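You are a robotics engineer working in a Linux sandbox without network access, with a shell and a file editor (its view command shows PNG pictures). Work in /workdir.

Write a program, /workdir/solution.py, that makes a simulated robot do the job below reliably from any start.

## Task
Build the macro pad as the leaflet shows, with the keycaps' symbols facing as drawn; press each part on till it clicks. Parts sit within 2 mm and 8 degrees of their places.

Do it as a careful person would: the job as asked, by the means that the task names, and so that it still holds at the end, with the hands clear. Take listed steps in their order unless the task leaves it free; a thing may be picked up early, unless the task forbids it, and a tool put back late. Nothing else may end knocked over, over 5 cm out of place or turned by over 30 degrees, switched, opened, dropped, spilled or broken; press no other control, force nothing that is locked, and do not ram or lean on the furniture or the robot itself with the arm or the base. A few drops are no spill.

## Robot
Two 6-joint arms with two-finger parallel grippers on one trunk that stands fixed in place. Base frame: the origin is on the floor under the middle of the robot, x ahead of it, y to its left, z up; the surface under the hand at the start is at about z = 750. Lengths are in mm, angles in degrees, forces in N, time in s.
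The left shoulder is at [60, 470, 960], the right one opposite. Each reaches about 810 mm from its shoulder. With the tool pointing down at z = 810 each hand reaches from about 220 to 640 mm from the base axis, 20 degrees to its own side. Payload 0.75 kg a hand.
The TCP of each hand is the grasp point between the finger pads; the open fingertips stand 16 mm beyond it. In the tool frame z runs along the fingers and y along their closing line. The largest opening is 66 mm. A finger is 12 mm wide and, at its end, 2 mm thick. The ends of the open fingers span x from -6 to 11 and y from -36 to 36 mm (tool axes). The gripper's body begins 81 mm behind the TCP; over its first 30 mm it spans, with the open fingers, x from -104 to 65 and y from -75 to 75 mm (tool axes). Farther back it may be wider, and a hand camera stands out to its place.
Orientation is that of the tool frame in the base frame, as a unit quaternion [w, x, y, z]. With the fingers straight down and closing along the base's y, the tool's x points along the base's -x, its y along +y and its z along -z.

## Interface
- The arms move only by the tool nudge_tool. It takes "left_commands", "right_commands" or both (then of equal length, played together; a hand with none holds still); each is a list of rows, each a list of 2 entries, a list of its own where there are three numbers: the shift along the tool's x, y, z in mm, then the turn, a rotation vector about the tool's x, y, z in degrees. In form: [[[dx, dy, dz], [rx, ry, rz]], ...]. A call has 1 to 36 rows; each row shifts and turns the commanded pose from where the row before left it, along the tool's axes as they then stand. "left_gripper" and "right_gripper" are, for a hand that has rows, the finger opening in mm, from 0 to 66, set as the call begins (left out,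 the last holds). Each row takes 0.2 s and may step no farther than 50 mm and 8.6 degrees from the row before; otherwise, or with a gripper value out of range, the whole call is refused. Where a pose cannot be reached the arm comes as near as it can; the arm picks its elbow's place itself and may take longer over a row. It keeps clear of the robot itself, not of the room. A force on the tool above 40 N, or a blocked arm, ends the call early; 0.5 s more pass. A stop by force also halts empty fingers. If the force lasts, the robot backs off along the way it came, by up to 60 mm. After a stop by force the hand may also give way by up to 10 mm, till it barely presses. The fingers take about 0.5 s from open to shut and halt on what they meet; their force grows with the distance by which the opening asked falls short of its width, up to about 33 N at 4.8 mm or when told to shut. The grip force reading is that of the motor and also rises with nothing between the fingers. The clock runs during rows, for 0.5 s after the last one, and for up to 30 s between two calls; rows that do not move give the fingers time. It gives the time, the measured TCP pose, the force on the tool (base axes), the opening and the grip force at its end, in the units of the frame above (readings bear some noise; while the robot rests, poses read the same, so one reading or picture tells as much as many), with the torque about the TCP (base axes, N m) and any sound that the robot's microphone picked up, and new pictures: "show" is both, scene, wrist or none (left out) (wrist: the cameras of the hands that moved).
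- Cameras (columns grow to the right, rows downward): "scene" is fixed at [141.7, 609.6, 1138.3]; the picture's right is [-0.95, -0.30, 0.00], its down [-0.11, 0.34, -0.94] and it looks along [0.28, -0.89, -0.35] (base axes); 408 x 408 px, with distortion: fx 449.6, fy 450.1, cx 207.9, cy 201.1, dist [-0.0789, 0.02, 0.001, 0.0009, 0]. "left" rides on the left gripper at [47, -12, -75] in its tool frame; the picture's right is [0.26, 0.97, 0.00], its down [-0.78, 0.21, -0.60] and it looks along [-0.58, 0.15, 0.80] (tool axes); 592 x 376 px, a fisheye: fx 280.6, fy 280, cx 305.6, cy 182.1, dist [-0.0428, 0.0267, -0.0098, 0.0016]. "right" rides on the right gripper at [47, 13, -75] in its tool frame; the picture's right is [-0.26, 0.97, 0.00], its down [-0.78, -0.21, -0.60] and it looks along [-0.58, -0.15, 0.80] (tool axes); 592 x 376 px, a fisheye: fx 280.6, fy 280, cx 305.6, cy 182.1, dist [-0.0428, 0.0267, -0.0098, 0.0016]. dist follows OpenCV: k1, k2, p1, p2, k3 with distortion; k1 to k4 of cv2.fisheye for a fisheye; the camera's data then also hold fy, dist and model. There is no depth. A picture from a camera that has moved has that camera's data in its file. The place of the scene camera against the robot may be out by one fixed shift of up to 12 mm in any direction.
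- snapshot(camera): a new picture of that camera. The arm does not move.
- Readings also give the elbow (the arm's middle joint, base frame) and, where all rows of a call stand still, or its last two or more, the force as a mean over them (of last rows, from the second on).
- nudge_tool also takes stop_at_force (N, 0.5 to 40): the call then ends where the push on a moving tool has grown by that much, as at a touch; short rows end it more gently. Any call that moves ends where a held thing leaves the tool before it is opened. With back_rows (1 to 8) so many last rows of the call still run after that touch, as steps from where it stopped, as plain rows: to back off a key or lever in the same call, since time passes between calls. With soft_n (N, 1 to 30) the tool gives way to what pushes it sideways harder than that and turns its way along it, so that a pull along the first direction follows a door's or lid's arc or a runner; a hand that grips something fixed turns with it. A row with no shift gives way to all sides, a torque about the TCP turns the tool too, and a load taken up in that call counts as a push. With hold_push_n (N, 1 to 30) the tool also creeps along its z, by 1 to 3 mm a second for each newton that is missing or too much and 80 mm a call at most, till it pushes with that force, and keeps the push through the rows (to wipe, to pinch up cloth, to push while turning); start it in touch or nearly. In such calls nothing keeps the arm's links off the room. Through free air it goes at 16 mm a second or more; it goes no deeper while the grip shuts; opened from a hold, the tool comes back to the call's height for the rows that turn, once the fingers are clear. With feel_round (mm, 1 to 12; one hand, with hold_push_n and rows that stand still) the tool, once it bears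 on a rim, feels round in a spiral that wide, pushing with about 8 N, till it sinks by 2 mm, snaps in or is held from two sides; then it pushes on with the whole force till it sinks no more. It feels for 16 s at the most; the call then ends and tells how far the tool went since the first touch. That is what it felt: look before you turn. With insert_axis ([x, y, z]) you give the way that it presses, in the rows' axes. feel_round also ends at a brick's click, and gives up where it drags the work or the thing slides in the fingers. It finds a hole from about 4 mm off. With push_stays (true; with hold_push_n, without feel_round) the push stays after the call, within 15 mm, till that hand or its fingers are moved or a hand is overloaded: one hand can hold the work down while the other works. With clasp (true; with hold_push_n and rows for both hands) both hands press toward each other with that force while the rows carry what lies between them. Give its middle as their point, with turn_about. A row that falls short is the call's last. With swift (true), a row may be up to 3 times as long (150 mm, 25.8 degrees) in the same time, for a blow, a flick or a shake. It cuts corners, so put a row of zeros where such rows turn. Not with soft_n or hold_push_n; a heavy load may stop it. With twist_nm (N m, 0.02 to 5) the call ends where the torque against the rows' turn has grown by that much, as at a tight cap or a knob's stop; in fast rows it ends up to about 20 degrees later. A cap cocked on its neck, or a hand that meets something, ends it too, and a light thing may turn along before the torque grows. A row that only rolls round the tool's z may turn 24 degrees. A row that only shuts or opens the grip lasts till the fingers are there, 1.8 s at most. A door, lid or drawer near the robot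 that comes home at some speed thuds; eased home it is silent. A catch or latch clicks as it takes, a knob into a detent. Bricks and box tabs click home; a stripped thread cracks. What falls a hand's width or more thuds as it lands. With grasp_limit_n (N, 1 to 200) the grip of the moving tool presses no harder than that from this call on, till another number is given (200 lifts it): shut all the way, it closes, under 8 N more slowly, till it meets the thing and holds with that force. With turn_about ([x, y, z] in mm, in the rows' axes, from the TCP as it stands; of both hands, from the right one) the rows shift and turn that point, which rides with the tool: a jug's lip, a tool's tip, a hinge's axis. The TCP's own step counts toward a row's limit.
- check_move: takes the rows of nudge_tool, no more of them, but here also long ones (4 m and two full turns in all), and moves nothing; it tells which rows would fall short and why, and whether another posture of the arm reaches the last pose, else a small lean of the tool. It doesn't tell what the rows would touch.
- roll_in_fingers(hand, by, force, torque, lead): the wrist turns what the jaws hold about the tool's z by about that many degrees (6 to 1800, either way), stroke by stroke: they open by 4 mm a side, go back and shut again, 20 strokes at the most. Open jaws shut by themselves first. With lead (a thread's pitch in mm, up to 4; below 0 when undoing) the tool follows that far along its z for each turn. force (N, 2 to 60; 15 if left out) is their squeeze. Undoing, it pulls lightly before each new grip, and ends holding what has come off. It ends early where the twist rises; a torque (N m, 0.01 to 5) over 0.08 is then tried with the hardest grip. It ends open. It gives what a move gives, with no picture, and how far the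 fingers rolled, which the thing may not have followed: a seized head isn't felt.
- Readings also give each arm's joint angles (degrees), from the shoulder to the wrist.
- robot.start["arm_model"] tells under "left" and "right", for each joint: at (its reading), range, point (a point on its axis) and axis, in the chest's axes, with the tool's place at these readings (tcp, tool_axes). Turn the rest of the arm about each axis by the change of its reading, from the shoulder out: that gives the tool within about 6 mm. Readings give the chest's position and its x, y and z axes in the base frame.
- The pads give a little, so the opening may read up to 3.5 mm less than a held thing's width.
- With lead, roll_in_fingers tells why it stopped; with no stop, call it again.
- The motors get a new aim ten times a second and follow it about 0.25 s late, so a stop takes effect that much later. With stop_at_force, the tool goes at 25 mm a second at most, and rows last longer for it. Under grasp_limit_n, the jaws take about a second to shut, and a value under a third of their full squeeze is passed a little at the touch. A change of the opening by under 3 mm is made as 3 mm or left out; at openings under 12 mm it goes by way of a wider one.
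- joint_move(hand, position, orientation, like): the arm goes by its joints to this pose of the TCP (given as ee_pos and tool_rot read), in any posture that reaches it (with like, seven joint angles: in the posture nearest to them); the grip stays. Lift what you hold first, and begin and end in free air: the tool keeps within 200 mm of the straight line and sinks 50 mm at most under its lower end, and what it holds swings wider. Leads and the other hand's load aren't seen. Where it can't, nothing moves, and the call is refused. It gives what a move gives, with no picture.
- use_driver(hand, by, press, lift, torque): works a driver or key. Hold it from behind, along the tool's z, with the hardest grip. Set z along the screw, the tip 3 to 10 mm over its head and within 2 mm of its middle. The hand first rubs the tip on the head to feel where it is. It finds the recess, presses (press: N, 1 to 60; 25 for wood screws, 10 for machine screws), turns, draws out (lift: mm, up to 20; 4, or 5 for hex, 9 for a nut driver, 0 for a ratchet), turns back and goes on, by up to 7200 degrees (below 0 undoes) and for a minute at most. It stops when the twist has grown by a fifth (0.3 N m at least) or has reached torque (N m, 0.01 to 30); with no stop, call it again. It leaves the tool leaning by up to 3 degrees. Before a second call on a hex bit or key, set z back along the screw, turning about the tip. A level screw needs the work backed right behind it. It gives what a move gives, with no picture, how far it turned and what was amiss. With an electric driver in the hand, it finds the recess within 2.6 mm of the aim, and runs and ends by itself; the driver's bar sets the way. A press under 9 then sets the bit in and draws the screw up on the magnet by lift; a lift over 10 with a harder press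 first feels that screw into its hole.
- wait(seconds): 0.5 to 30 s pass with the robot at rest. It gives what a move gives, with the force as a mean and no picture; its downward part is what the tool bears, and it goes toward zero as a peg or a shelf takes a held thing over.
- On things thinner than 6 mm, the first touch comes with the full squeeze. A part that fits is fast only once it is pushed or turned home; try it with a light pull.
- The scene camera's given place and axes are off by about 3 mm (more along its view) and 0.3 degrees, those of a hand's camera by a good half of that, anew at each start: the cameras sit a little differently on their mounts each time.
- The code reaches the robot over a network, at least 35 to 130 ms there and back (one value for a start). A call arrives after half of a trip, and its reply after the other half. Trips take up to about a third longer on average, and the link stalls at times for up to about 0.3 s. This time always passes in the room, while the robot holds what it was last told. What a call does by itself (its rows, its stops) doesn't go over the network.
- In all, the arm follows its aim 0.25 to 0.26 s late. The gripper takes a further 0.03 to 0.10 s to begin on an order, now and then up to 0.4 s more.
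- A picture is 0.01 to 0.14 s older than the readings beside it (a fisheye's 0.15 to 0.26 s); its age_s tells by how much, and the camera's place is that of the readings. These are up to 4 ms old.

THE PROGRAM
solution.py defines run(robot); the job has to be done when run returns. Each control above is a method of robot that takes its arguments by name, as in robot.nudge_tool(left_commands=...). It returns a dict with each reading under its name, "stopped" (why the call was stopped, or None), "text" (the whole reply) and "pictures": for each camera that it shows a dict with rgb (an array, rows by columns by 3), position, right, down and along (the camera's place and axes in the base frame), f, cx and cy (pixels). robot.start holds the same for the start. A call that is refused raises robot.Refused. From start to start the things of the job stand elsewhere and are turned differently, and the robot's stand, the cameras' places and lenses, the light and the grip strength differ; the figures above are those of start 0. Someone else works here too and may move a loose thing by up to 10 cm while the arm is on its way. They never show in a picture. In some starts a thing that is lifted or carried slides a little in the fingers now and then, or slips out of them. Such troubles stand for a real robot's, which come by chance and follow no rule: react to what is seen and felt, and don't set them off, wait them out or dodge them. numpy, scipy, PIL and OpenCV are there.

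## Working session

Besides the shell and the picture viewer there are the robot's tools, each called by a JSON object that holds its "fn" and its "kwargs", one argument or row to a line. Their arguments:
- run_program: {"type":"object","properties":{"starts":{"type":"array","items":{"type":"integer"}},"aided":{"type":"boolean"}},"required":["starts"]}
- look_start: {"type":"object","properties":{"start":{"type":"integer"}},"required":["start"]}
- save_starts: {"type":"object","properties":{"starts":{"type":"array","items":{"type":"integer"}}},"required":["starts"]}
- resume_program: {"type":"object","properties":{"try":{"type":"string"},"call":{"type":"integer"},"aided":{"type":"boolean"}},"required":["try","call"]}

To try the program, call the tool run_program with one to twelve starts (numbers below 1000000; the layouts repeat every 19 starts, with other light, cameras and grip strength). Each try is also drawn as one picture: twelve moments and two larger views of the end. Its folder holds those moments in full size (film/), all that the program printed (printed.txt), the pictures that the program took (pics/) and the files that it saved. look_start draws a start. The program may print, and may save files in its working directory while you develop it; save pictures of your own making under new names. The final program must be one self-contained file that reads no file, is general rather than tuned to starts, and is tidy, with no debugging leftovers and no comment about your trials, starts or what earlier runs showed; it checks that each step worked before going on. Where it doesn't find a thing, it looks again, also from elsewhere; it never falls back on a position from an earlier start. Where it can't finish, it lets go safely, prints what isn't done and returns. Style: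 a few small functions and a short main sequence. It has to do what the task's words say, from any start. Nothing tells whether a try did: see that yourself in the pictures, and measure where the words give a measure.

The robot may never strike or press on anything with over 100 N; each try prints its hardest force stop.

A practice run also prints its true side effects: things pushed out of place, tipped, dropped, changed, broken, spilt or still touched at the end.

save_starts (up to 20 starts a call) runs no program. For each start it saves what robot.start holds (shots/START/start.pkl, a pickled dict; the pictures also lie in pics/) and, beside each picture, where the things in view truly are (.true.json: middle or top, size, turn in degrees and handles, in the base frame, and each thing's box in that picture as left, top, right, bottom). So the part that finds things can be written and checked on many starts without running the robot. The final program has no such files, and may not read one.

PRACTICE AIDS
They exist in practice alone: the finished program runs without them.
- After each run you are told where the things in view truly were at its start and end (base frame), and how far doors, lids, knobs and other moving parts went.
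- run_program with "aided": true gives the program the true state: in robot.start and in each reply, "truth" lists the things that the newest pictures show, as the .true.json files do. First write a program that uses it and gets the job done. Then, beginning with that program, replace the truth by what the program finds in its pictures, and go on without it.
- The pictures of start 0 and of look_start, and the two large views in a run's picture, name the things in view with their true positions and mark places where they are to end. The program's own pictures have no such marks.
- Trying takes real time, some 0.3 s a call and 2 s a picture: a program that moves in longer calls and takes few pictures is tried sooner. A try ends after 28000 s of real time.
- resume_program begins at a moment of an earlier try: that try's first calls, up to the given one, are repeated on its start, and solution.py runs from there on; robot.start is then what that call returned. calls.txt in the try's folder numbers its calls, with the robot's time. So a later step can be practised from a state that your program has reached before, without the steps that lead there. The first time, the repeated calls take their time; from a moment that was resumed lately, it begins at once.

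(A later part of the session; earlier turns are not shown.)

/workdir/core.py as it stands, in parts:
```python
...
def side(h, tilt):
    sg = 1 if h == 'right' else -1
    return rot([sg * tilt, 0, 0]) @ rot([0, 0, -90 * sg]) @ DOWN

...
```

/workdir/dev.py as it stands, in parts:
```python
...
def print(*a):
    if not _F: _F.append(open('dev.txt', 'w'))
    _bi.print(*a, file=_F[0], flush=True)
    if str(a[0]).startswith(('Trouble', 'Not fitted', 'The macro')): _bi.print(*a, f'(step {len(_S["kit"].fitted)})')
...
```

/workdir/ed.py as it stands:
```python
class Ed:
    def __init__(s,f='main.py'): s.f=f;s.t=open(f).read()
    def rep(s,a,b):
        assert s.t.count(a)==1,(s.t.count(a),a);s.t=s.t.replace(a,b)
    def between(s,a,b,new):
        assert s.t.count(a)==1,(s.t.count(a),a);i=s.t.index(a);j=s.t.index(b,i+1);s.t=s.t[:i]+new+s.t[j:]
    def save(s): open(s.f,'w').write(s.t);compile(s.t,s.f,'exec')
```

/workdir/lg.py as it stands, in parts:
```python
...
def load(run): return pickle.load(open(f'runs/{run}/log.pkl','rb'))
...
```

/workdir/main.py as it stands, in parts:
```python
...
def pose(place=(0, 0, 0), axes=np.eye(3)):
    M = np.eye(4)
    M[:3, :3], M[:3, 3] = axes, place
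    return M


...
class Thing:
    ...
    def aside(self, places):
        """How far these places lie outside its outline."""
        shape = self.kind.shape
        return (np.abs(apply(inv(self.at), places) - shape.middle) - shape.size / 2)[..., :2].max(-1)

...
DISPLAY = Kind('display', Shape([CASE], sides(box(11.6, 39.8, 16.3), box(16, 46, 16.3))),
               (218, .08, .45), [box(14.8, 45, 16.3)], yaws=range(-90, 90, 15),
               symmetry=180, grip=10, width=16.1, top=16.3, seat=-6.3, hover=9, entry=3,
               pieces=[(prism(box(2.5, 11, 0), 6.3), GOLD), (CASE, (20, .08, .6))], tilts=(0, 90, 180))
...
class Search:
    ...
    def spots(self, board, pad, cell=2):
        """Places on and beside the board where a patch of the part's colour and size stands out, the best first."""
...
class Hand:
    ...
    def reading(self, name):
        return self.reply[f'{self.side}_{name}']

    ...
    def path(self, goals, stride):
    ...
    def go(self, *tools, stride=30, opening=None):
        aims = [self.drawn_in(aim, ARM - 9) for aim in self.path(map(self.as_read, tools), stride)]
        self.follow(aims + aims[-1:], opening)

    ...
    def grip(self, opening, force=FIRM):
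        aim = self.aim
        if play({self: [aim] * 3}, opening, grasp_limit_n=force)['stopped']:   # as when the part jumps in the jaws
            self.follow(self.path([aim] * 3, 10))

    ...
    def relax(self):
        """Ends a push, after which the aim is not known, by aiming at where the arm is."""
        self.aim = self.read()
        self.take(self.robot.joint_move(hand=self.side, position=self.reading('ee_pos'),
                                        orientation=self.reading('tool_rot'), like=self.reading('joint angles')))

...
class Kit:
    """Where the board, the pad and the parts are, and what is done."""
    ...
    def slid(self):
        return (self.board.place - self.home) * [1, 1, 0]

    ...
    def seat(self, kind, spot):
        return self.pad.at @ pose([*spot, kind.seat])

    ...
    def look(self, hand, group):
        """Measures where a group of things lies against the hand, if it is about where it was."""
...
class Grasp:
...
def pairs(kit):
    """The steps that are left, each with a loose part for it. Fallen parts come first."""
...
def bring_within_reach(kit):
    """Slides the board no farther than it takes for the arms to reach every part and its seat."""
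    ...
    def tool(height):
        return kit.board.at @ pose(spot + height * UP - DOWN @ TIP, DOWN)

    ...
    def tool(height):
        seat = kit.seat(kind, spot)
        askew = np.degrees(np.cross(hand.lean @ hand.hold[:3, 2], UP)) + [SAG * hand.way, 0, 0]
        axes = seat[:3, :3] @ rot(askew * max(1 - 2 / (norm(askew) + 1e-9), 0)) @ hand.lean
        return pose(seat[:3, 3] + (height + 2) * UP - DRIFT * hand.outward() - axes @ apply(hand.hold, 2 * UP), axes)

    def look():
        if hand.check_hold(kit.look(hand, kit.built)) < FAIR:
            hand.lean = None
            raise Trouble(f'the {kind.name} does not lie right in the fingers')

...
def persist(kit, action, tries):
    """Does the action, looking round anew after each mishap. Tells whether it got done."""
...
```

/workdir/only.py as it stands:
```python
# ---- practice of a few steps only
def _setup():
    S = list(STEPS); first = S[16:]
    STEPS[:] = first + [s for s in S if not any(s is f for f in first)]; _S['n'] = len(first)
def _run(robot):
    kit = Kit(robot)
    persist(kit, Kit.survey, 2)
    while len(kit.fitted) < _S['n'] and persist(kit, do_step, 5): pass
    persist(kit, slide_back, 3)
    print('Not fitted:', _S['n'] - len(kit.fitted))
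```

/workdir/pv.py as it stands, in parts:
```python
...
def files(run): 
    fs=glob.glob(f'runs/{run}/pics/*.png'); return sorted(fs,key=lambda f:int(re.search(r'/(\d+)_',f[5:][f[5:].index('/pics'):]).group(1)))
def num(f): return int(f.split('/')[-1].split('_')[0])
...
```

```bash
cd /workdir; python pv.py 048_start208 1313 1463 big; cp v/m.png v/a.png; python pv.py 048_start208 873 1028 big
```

```text
20
16
```

View /workdir/v/a.png

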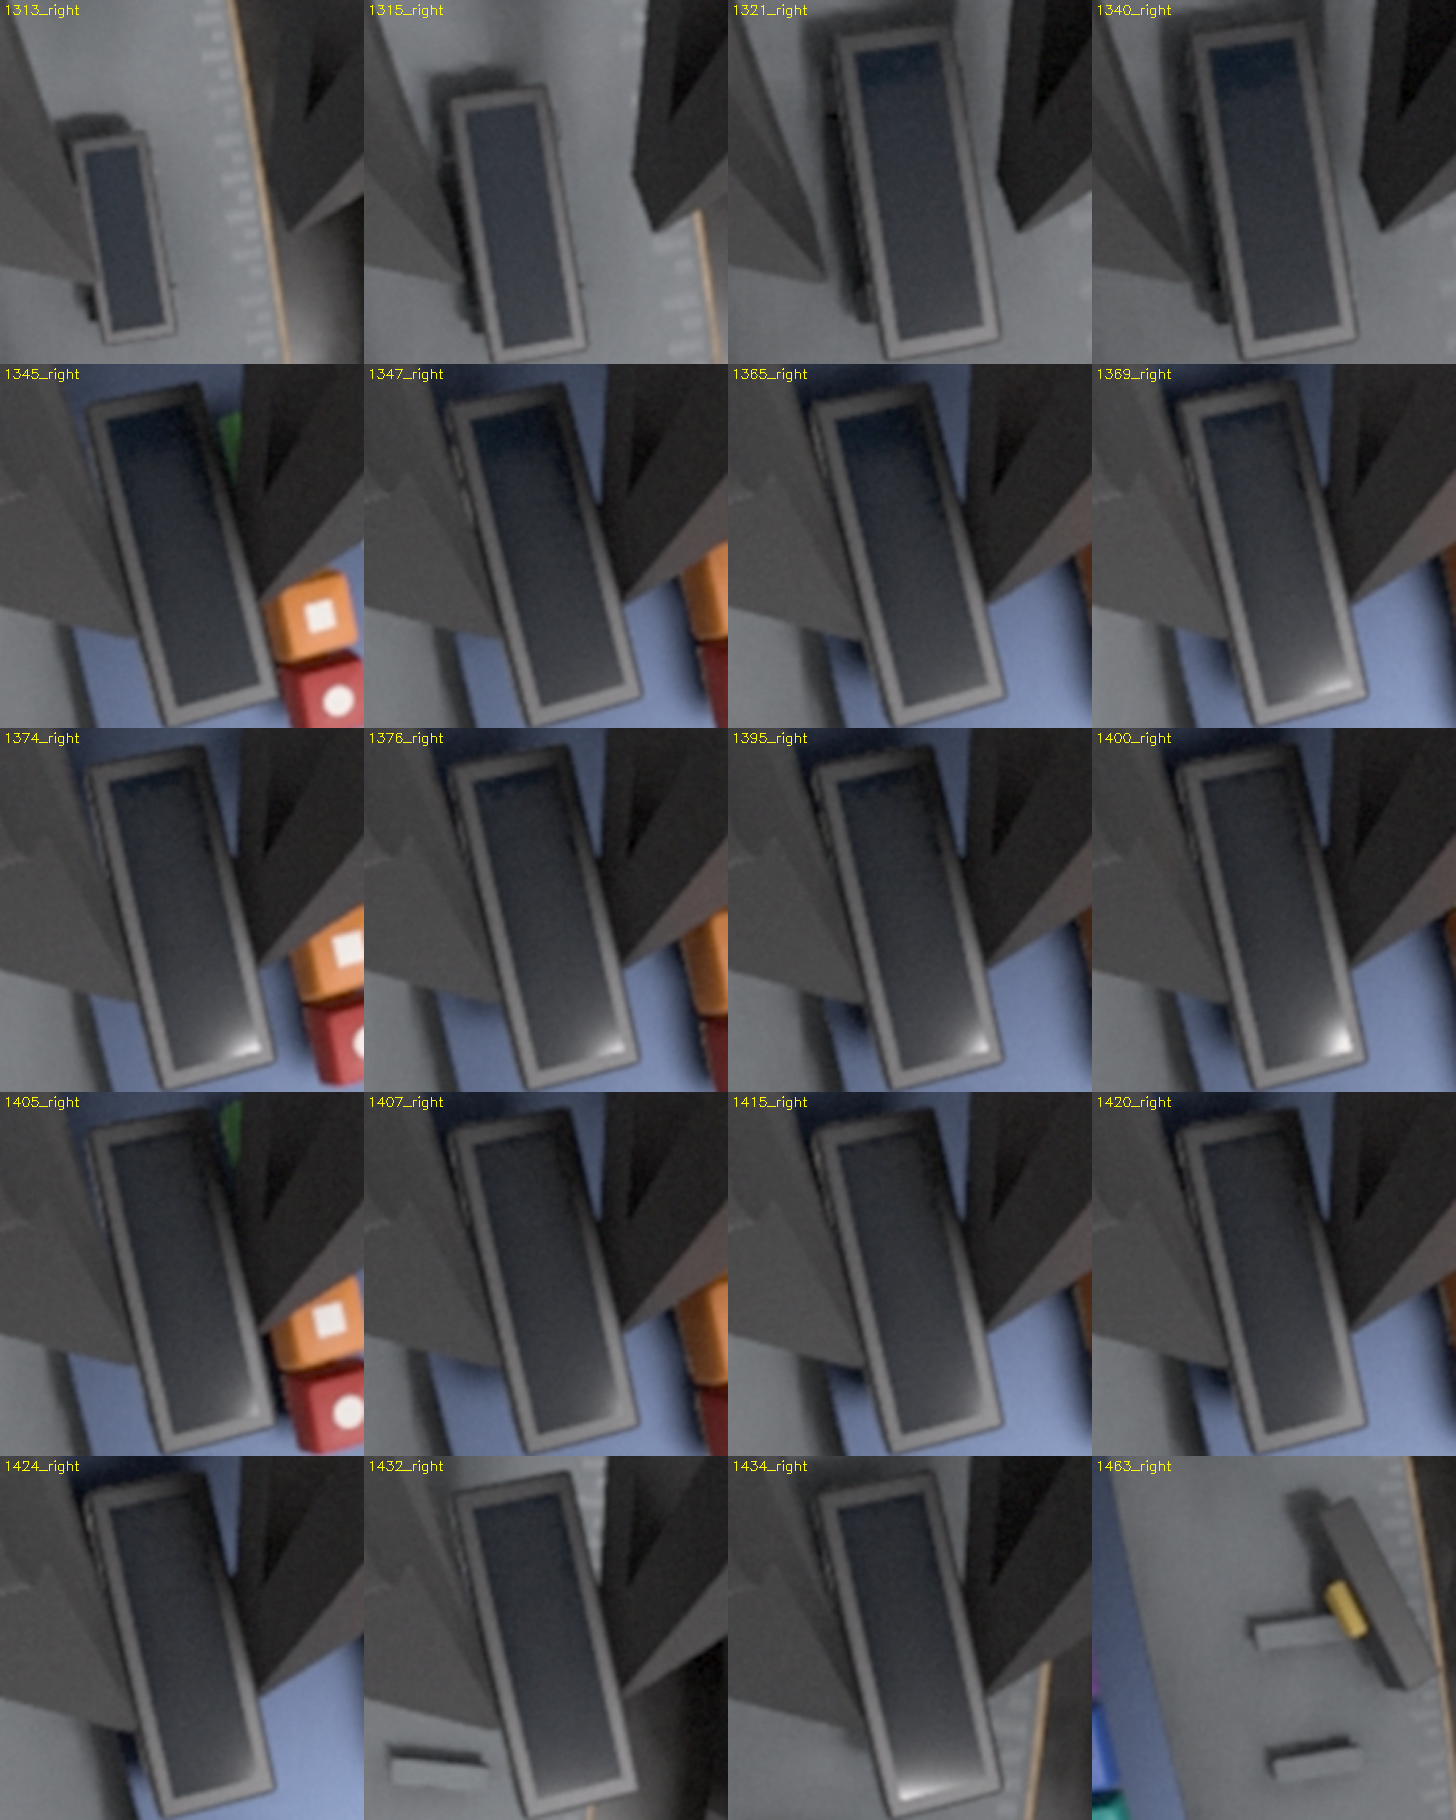

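```bash
cd /workdir; python - <<'EOF'
import sys; sys.path.insert(0,'/workdir')
from pv import *
for run,a,b in [('048_start200',0,760),('048_start210',0,200)]:
  for f in files(run):
    if a<=num(f)<=b:
        d=json.load(open(f[:-3]+'json'))
        print(f.split('/')[-1][:-4].replace('_left','l').replace('_right','r'),*np.round(d['position']).astype(int).tolist(),end='; ')
  print('\n')
EOF
```

```text
000_scene 164 -420 1800; 000l 343 135 1047; 000r 282 -704 1125; 005r 412 -159 1044; 009l 410 160 1056; 013r 463 -37 1043; 016r 549 -94 970; 018r 494 -196 966; 021r 582 -199 975; 025l 534 27 985; 028l 493 116 969; 030l 575 116 982; 033r 405 -274 921; 035r 408 -272 871; 044l 433 199 913; 046l 429 200 874; 070l 518 187 939; 073l 521 185 894; 085l 520 187 873; 099l 521 185 874; 105l 486 24 939; 108l 494 38 911; 117l 492 38 889; 124l 492 37 890; 129l 490 42 886; 134l 501 57 928; 137l 495 26 895; 146l 496 23 890; 160l 496 25 888; 169l 460 188 932; 171l 462 186 896; 179l 459 187 874; 203l 461 186 876; 223l 461 186 876; 232r 410 -160 1048; 236l 405 159 1056; 239r 460 -39 1044; 241r 474 -80 977; 244r 433 -188 970; 246r 515 -184 976; 249l 463 29 984; 252l 412 125 975; 254l 497 133 984; 257r 520 -245 976; 259r 437 -250 971; 262r 382 -73 974; 264r 556 -82 973; 266r 471 -146 965; 269l 492 193 984; 272l 411 186 977; 274l 377 5 983; 276l 540 39 984; 278l 455 90 973; 281l 485 162 945; 284l 432 202 925; 286l 437 201 897; 288l 438 200 882; 295l 437 203 862; 307l 437 203 863; 311l 436 202 871; 321l 436 200 863; 327l 481 8 938; 329l 480 12 908; 342l 479 14 888; 350l 524 154 929; 352l 523 152 894; 368l 521 153 874; 373l 484 -10 941; 375l 485 -12 913; 386l 484 -9 890; 395l 461 152 931; 397l 463 150 896; 417l 461 152 874; 423l 484 -28 942; 425l 487 -28 908; 446l 485 -29 889; 455l 523 118 928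; 457l 523 117 896; 474l 521 117 874; 483r 409 -159 1049; 486l 404 158 1054; 489r 460 -38 1045; 491r 476 -82 978; 493r 433 -187 970; 496r 516 -183 978; 499l 463 30 983; 501l 411 124 974; 503l 495 136 982; 506r 520 -245 979; 508r 437 -250 973; 510r 383 -72 974; 513r 556 -82 975; 515r 470 -146 967; 518l 492 196 982; 520l 410 191 974; 522l 378 4 982; 524l 540 39 983; 526l 456 94 970; 530r 345 -81 932; 532r 350 -160 930; 535l 344 13 938; 538r 349 -46 931; 541l 343 48 940; 545r 348 12 929; 549l 461 122 941; 551l 464 120 894; 566l 460 117 874; 571l 437 29 941; 573l 441 22 907; 593l 439 18 891; 601l 522 83 941; 603l 522 84 897; 617l 520 83 874; 623l 440 6 927; 625l 441 6 912; 639l 440 7 890; 647l 461 83 929; 649l 463 82 896; 662l 461 81 874; 668l 440 -13 941; 670l 442 -16 908; 693l 441 -17 891; 716l 442 -18 892; 725r 410 -162 1049; 727r 475 -95 974; 729r 432 -189 971; 731r 517 -184 977; 734l 466 29 986; 736l 411 124 975; 738l 493 136 983; 741r 520 -247 978; 744r 439 -251 972; 746r 384 -74 974; 748r 556 -83 975; 750r 471 -146 968; 753l 492 196 982; 755l 408 190 975; 757l 376 4 984; 759l 539 38 985; 

000_scene 267 -718 1142; 000l 279 708 1137; 000r 275 -132 1121; 004r 413 -156 1048; 007r 544 -93 981; 010r 498 -194 966; 012r 576 -191 977; 016l 536 28 965; 019l 503 118 959; 021l 585 123 970; 024r 397 -270 920; 026r 403 -269 872; 037l 446 195 907; 039l 441 198 862; 073r 419 -153 1051; 075r 551 -93 981; 078r 490 -188 965; 080r 576 -193 977; 084l 528 31 973; 087l 503 118 959; 089l 586 120 970; 092r 397 -270 919; 094r 405 -269 873; 103l 447 192 906; 106l 444 195 864; 141r 418 -153 1051; 144r 551 -94 983; 146r 490 -192 966; 148r 576 -193 977; 152l 529 31 964; 155l 505 117 959; 157l 587 122 970; 159r 397 -270 920; 162r 408 -266 876; 173l 447 193 907; 175l 443 196 863; 200l 532 196 934;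 
```

```bash
cd /workdir; cat > pw.py <<'EOF'
import sys,glob,cv2,numpy as np
ims=[]
for a in sys.argv[2:]:
    if '_start' in a: run=a; continue
    f=glob.glob(f'runs/{run}/pics/{int(a):03d}_*.png')[0]
    im=cv2.imread(f); im=(255*(im/255.)**.7).astype(np.uint8); im=cv2.resize(im,None,fx=float(sys.argv[1]),fy=float(sys.argv[1]))
    im=im[::-1,::-1].copy(); cv2.putText(im,run[-3:]+' '+f.split('/')[-1][:-4],(3,14),0,.45,(0,255,255),1); ims.append(im)
n=2 if float(sys.argv[1])>.85 else 3
while len(ims)%n: ims.append(ims[0]*0)
cv2.imwrite('v/m.png',np.vstack([np.hstack(ims[i:i+n]) for i in range(0,len(ims),n)]))
EOF
python pw.py 0.85 048_start200 474 503 518 524 048_start210 37 39 103 106 175
```

```text
(no output)
```

View /workdir/v/m.png

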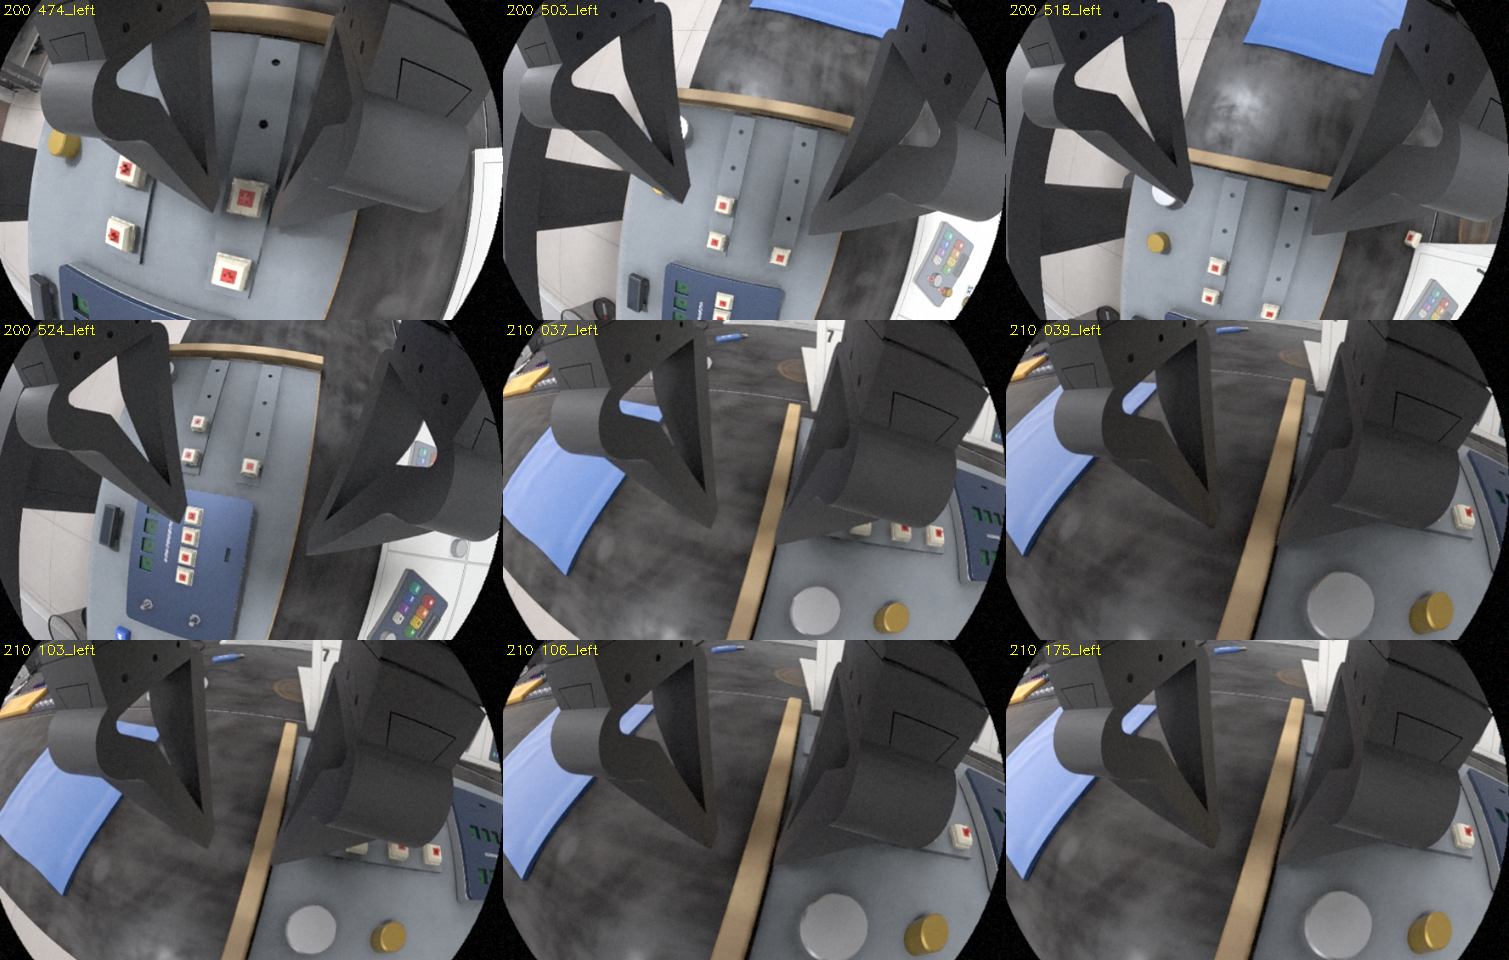

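```bash
cd /workdir; cat > fix14.py <<'EOF'
from ed import Ed
e=Ed()
e.rep('''    """Grips a free stretch of the rail on the hand's side. Its height hardly shows, so a miss is tried lower."""''',
'''    """Grips a free stretch of the rail on the hand's side. Its height hardly shows in a picture,
    so for that the hand goes by its reading, and after a miss it goes lower."""''')
e.rep("""    kit.look(hand, [kit.board])
    hand.go(tool(20), stride=10)
""","""    kit.look(hand, [kit.board])
    hand.error[2] = 0
    hand.go(tool(25), stride=10)
""")
e.rep("for height in (1, -6):","for height in (5, -2):")
e.rep('''    def spots(self, board, pad, cell=2):''','''    def spots(self, board, pad, slid, cell=2):''')
e.rep("np.mgrid[-145:126:cell, -290:291:cell, 8:9]","np.mgrid[-145:130 - min(int(slid[0]), 0):cell, -290:291:cell, 8:9]")
e.rep("search.spots(self.board, self.pad)[:4]]","search.spots(self.board, self.pad, self.slid)[:4]]")
e.rep("""        bring_within_reach(kit)
        part, spot = next(pairs(kit))
""","""        part, spot = next(pairs(kit))
        if kit.board.aside(part.middle) < 0:
            bring_within_reach(kit)
""")
e.save()
EOF
python fix14.py; awk 'length>120' main.py
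cat > res.py <<'EOF'
# ---- practice from a moment of an earlier try
def _run(robot):
    kit = Kit(robot)
    for h in kit.hands:
        if h.reading('opening') < 25: h.grip(40)
    for k in range(RES['done']):
        kind, spot = kit.steps.pop(0); kit.fitted.append(Thing(kind, kit.seat(kind, spot)))
    if 'home' in RES:
        kit.home = np.array(RES['home'], float); kit.stands = [Thing(DISPLAY, pose([-98, 20, -17.8]))]
        kit.known = []
        _hunt = Kit.same; Kit.same = lambda k, a, b: True; kit.known = [kit.pad]
        persist(kit, Kit.survey, 2); Kit.same = _hunt
    else: persist(kit, Kit.survey, 2)
    while len(kit.fitted) < RES['upto'] and persist(kit, do_step, RES.get('tries', 5)): pass
    print('Not fitted:', RES['upto'] - len(kit.fitted))
EOF
cat main.py dev.py only.py > solution.py; python -c "import solution"
```

```text
(no output)
```

{"fn": "run_program", "kwargs": {
  "starts": [208,210]
}}

```text
start 208: the program ran to its end; ended at 287 s after 215 calls; force stops 0; side effects: none; picture: runs/049_start208/film.png
truly, at the start (base frame, mm): key switch middle [385.0, 175.0, 768.0], turned -90.0 degrees; key switch middle [385.0, 140.0, 768.0], turned -90.0 degrees; key switch middle [385.0, 105.0, 768.0], turned -90.0 degrees; key switch middle [385.0, 70.0, 768.0], turned -90.0 degrees; key switch middle [325.0, 175.0, 768.0], turned -90.0 degrees; key switch middle [325.0, 140.0, 768.0], turned -90.0 degrees; key switch middle [325.0, 105.0, 768.0], turned -90.0 degrees; key switch middle [325.0, 70.0, 768.0], turned -90.0 degrees; red keycap middle [337.0, -251.0, 764.0], turned -90.0 degrees; orange keycap middle [397.0, -153.0, 764.0], turned -90.0 degrees; yellow keycap middle [277.0, -202.0, 764.0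], turned -90.0 degrees; green keycap middle [397.0, -251.0, 764.0], turned -90.0 degrees; teal keycap middle [397.0, -202.0, 764.0], turned -90.0 degrees; blue keycap middle [277.0, -153.0, 764.0], turned -90.0 degrees; purple keycap middle [337.0, -202.0, 764.0], turned -90.0 degrees; white keycap middle [337.0, -153.0, 764.0], turned -90.0 degrees
truly, at the end (base frame, mm): key switch middle [385.0, 176.0, 768.0], turned -90.0 degrees; key switch middle [385.0, 141.0, 768.0], turned -90.0 degrees; key switch middle [385.0, 106.0, 768.0], turned -90.0 degrees; key switch middle [385.0, 71.0, 768.0], turned -90.0 degrees; key switch middle [325.0, 176.0, 768.0], turned -90.0 degrees; key switch middle [325.0, 141.0, 768.0], turned -90.0 degrees; key switch middle [325.0, 106.0, 768.0], turned -90.0 degrees; key switch middle [325.0, 71.0, 768.0], turned -90.0 degrees; red keycap middle [337.0, -251.0, 764.0], turned -90.0 degrees; orange keycap middle [397.0, -153.0, 764.0], turned -90.0 degrees; yellow keycap middle [277.0, -202.0, 764.0], turned -90.0 degrees; green keycap middle [397.0, -251.0, 764.0], turned -90.0 degrees; teal keycap middle [397.0, -202.0, 764.0], turned -90.0 degrees; blue keycap middle [277.0, -153.0, 764.0], turned -90.0 degrees; purple keycap middle [337.0, -202.0, 764.0], turned -90.0 degrees; white keycap middle [337.0, -153.0, 764.0], turned -90.0 degrees
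Trouble: the display did not click (step 0)
Not fitted: 0 (step 3)

start 210: the program ran to its end; ended at 375 s after 266 calls; force stops 0; side effects: none; picture: runs/049_start210/film.png
truly, at the start (base frame, mm): key switch middle [585.0, 176.0, 768.0], turned -90.0 degrees; key switch middle [585.0, 141.0, 768.0], turned -90.0 degrees; key switch middle [585.0, 106.0, 768.0], turned -90.0 degrees; key switch middle [585.0, 71.0, 768.0], turned -90.0 degrees; key switch middle [525.0, 176.0, 768.0], turned -90.0 degrees; key switch middle [525.0, 141.0, 768.0], turned -90.0 degrees; key switch middle [525.0, 106.0, 768.0], turned -90.0 degrees; key switch middle [525.0, 71.0, 768.0], turned -90.0 degrees; red keycap middle [537.0, -251.0, 764.0], turned -90.0 degrees; orange keycap middle [597.0, -153.0, 764.0], turned -90.0 degrees; yellow keycap middle [477.0, -202.0, 764.0], turned -90.0 degrees; green keycap middle [597.0, -251.0, 764.0], turned -90.0 degrees; teal keycap middle [597.0, -202.0, 764.0], turned -90.0 degrees; blue keycap middle [477.0, -153.0, 764.0], turned -90.0 degrees; purple keycap middle [537.0, -202.0, 764.0], turned -90.0 degrees; white keycap middle [537.0, -153.0, 764.0], turned -90.0 degrees
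truly, at the end (base frame, mm): key switch middle [585.0, 173.0, 768.0], turned -91.0 degrees; key switch middle [583.0, 69.0, 768.0], turned -91.0 degrees; key switch middle [525.0, 175.0, 768.0], turned -91.0 degrees; key switch middle [524.0, 140.0, 768.0], turned -91.0 degrees; key switch middle [523.0, 105.0, 768.0], turned -91.0 degrees; key switch middle [523.0, 70.0, 768.0], turned -91.0 degrees; red keycap middle [529.0, -251.0, 764.0], turned -91.0 degrees; orange keycap middle [591.0, -155.0, 764.0], turned -91.0 degrees; yellow keycap middle [469.0, -201.0, 764.0], turned -91.0 degrees; green keycap middle [589.0, -253.0, 764.0], turned -91.0 degrees; teal keycap middle [590.0, -204.0, 764.0], turned -91.0 degrees; blue keycap middle [470.0, -152.0, 764.0], turned -91.0 degrees; purple keycap middle [529.0, -203.0, 764.0], turned -91.0 degrees; white keycap middle [530.0, -154.0, 764.0], turned -91.0 degrees; large knob middle [506.0, -87.0, 786.0], turned -93.0 degrees; small knob middle [556.0, -90.0, 786.0], turned -91.0 degrees
Not fitted: 0 (step 3)
```

```bash
cd /workdir; grep -v "sight#" runs/049_start208/dev.txt | cut -c1-250 | head -75
```

```text
  mount right 0.91
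  mount left 0.97
SURVEY [('pad', 343, -41, -1), ('board', 323, -40, -1), ('switch', 385, 104, 0), ('switch', 385, 69, -1), ('switch', 325, 70, -1), ('switch', 386, 139, -2), ('switch', 327, 175, 0), ('red key', 332, -252, -4), ('switch', 326, 140, 1), ('teal ke', 393
===== 0 display [245.8 -18.7 767.8] tilt 0 yaw -1 c17 FIT right tilt 30 stretch 391 roll -111 at [246. -25. 781.] open 27 cost 36 crowd 0
  look#7 c19 t=44 [0.8, 0.68] err [ 0.8  3.8  3.8  2.7  1.4 -6.8] display [245.7 -18.7 756.5] -1.4 tip [-2.2  2.9 76.8]
  look#8 c21 t=48 [0.75, 0.71] err [ 3.1  2.1  3.8  2.5  1.4 -7.3] display [245.4 -18.7 756.5] -1.3 tip [ 3.6  3.6 29.5]
     settle 21 [-0.2  -0.19 -0.65] lag [ 1.4  7.8 -8.2]
  look#9 c43 t=67 [0.79, 0.83] err [ 3.4  2.3  1.9  2.1  0.1 -7.8] display [245.4 -18.8 756.5] -1.3 tip [ 0.9  1.4 10.7]
     settle 23 [-0.21  0.24  0.56] lag [3.1 9.6 0.1]
  look#10 c67 t=86 [0.66, 0.73] err [ 2.4  3.9 -0.7  3.  -1.2 -8.4] display [245.6 -17.1 756.5] -2.2 tip [-0.3  0.9  9.4]
  GRIP right 16.2 12.9 moved [-0.2 -0.3  0.4] tip [-0.57  0.52  9.83] 
  look#11 c71 t=94 [0.93, 1.0] err [ 1.4  0.2  4.9  2.8  1.2 -6.5] pad [343.2 -40.6 774.3] -1.0 tip 
     hold 0.79 [ -3.4 -10.3  64.3   1.7   0.9   0.7] tip [-0.4  1.6 10.6] open 16.2 tool [ 0.4  0.1 -0. ] 
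  look#12 c73 t=96 [0.93, 1.0] err [ 1.4  0.1  4.6  2.9  1.1 -6.6] pad [343.2 -40.6 774.3] -0.9 tip 
     hold 0.76 [-2.4 -8.  32.9  1.1 -1.7  0.7] tip [-0.5  1.5 11.1] open 16.2 tool [-0.7 -0.6  0. ] 
     settle 10 [ 0.12 -0.39  0.51] lag [ 1.5  4.9 -8.5]
  look#13 c84 t=106 [0.94, 0.99] err [ 2.2 -0.1  4.5  2.7  1.1 -6.7] pad [343.2 -40.6 774.3] -0.9 tip 
     hold 0.84 [-0.1 -0.4  6.8  1.4 -3.1  0.7] tip [-0.2  0.9 12.7] open 16.2 tool [-0.9 -0.6  0.1] 
     settle 15 [0.44 0.18 1.17] lag [ 3.1  8.1 -1.4]
  look#14 c100 t=118 [0.96, 0.99] err [ 1.9 -0.2  4.7  2.7  1.  -6.7] pad [343.1 -40.6 774.3] -0.9 tip 
     hold 0.89 [-1.5 -1.   7.1  1.5 -2.2  0.2] tip [-0.   0.9 13.5] open 16.2 tool [-1.4  0.1 -0.2] 
     settle 8 [ 0.2  -0.42  0.06] lag [ 4.5  5.8 -1.8]
  look#15 c109 t=126 [0.96, 0.99] err [ 2.   0.1  4.6  2.7  0.9 -6.7] pad [343.2 -40.6 774.3] -0.9 tip 
     hold 0.92 [-1.6 -0.6  8.7  1.8  2.5  0.5] tip [ 0.2  0.9 14. ] open 16.2 tool [-1.4 -0.1  0. ] 
     settle 1 [0.34 0.02 0.23] lag [ 4.   6.5 -2.1]
  SQUEEZE 15.7 33.1
   TEXT the right tool went since the first touch: [-0.3, 2.7, -0.4]
  PUSH c112 display feel [0.7 5.3 4.4 3.5 1.5 2.6] [-6.5, -7.6, 10.5] 15.7 dt 18.2 clicked False
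  RELAX [ 0.   0.   0.  -0.   0.  -0.2] [-1.6, -2.3, 7.8] None
  look#16 c114 t=148 [0.93, 0.99] err [ 2.4 -0.6  4.6  2.6  1.1 -6.7] pad [343.1 -40.6 774.3] -0.9 tip 
     hold 0.93 [0.9 4.2 4.5 2.7 2.5 2.1] tip [ 0.3  1.1 13.9] open 15.7 tool [ 0.2 -0.9  1.9] 
  ENGAGED False [0.93, 0.99, 0.93] [0.9 4.2 4.5 2.7 2.5 2.1] tip [ 0.3  1.1 13.9]
Trouble: the display did not click
RECOVER 1 c114
  SQUEEZE 15.9 16.9
  look#17 c119 t=154 [0.95, 1.0] err [ 0.2  0.7  4.9  3.1  1.  -6.5] pad [343.1 -40.6 774.3] -0.9 tip 
     hold 0.92 [-5.7 -5.5 31.1 -1.9  2.5  0.1] tip [ 0.3  1.  14. ] open 15.9 tool [-3.8 -0.7  0.2] 
  look#18 c121 t=156 [0.92, 0.99] err [ 0.9  0.3  4.6  3.1  1.  -6.6] pad [343.1 -40.6 774.3] -0.9 tip 
     hold 0.91 [-2.3 -3.5 20.  -2.2  1.9  0.2] tip [ 0.3  0.9 14.1] open 15.9 tool [-2.8 -1.9 -0. ] 
     settle 3 [-0.31  0.47 -1.02] lag [3.2 4.3 7.2]
  look#19 c125 t=160 [0.96, 1.0] err [ 1.   0.4  4.4  2.9  0.9 -6.7] pad [343.1 -40.6 774.3] -0.9 tip 
     hold 0.93 [-0.2 -1.5  9.6 -3.3  2.2 -0.2] tip [ 0.3  0.9 14.3] open 15.9 tool [-3.2 -1.6 -0.1] 
  SQUEEZE 15.7 32.7
   TEXT the right tool went since the first touch: [-3.4, -1.3, -5.9]
   TEXT heard: snap
   TEXT stopped in row 3 (right hand): it sank and bears again, or is held from two sides; the commanded pose is now the measured one
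  PUSH c127 display feel [-1.5  1.2 -1.5 -1.   0.5 -1.8] [-0.1, 0.4, 2.6] 15.7 dt 15.5 clicked True
===== 1 small knob [260.7 110.4 764.4] tilt 0 yaw 0 c130 FIT right tilt 32 stretch 508 roll -139 at [261. 104. 775.] open 30 cost 40 crowd 0
  look#20 c132 t=184 [0.84, 0.96] err [ 0.8  4.2  5.6  2.9  2.2 -6.1] small knob [261.  110.4 756.5] -1.0 tip [-2.  -1.4 77.2]
  look#21 c134 t=187 [0.69, 1.0] err [ 2.9  3.6  5.7  2.7  2.3 -6.5] small knob [260.7 110.4 756.5] -0.8 tip [ 5.3  0.8 22.8]
     settle 4 [ 0.06  0.96 -0.27] lag [-3.4  0.6 -3.6]
  look#22 c139 t=192 [0.7, 0.81] err [ 2.2  3.9  5.9  2.1  2.  -6.6] small knob [260.7 111.  756.5] -0.1 tip [-0.6 -0.4  4.4]
     settle 5 [0.22 0.08 0.54] lag [-2.1  1.7 -1.7]
  look#23 c145 t=197 [0.78, 1.0] err [ 2.3  3.7  5.9  1.9  2.2 -6.6] small knob [260.4 110.6 756.5] 0.1 tip [0.1 1.2 3.6]
  GRIP right 19.4 12.7 moved [ 0.7 -0.2 -0.3] tip [0.84 0.94 3.27] 
  look#24 c150 t=206 [0.91, 0.93] err [ 2.2 -1.3  3.5  2.4  1.2 -7. ] pad [343.1 -40.6 774.3] -0.9 tip 
     hold 0.93 [ 1.8 -3.8 46.2 -0.1  1.2  1.1] tip [0.1 1.5 2.7] open 19.4 tool [-1.9 -0.1 -0.6] 
  look#25 c152 t=208 [0.91, 0.92] err [ 2.5 -1.7  3.3  2.4  1.1 -7.1] pad [343.1 -40.6 774.3] -0.9 tip 
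     hold 0.92 [ 1.6 -0.4 34.4  0.6  0.9  0.9] tip [0.1 1.4 2.1] open 19.4 tool [-1.2 -0.6 -0.7] 
     settle 5 [ 0.48  0.08 -1.12] lag [-3.  -1.6 -7.1]
  look#26 c158 t=214 [0.89, 0.91] err [ 2.8 -2.3  2.8  2.1  0.9 -7.3] pad [343.1 -40.6 774.3] -1.0 tip 
     hold 0.78 [-0.9 -1.9 14.5  0.6  0.7  0.5] tip [0.  1.5 2. ] open 19.4 tool [-1.4 -0.9 -0.9] 
     settle 10 [ 0.32  0.06 -0.1 ] lag [-0.2  0.9 -3.2]
  look#27 c169 t=223 [0.9, 0.9] err [ 2.7 -2.2  3.   2.2  0.9 -7.4] pad [343.1 -40.6 774.3] -1.0 tip 
     hold 0.84 [-1.  -0.7 14.4  0.3  1.2  0.3] tip [0.  1.5 2. ] open 19.4 tool [-1.7 -0.7 -0.8] 
  SQUEEZE 19.1 33.0
   TEXT the right tool went since the first touch: [-0.2, 0.0, -1.3]
   TEXT heard: snap
   TEXT stopped in row 3 (right hand): it sank and bears again, or is held from two sides; the commanded pose is now the measured one
  PUSH c171 small knob feel [-0.2  1.2  1.   1.2  0.9 -0.9] [-0.4, -0.9, 2.6] 19.1 dt 7.3 clicked True
===== 2 large knob [262.1 165.2 764.4] tilt 0 yaw -1 c175 FIT left tilt 32 stretch 280 roll 57 at [262. 172. 775.] open 40 cost 40 crowd 0
  look#28 c177 t=242 [0.86, 0.94] err [-0.3  2.1 -3.8  1.2 -2.4 -3.8] large knob [262.2 165.3 756.5] -1.0 tip [-4.8 -0.1 75. ]
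  look#29 c179 t=245 [0.85, 0.87] err [-1.   2.8 -3.7  1.5 -2.2 -3.8] large knob [262.2 165.3 756.5] 0.1 tip [-1.5 -4.1 21.9]
     settle 7 [ 0.13 -0.66  0.51] lag [-1.   2.7 -3.3]
  look#30 c187 t=252 [0.81, 1.0] err [-0.9  3.  -3.5  1.9 -1.4 -4. ] large knob [261.9 164.8 756.5] 0.3 tip [-0.5  0.2  3.6]
```

```bash
cd /workdir; python pv.py 048_start208 873 1028 big
```

```text
16
```

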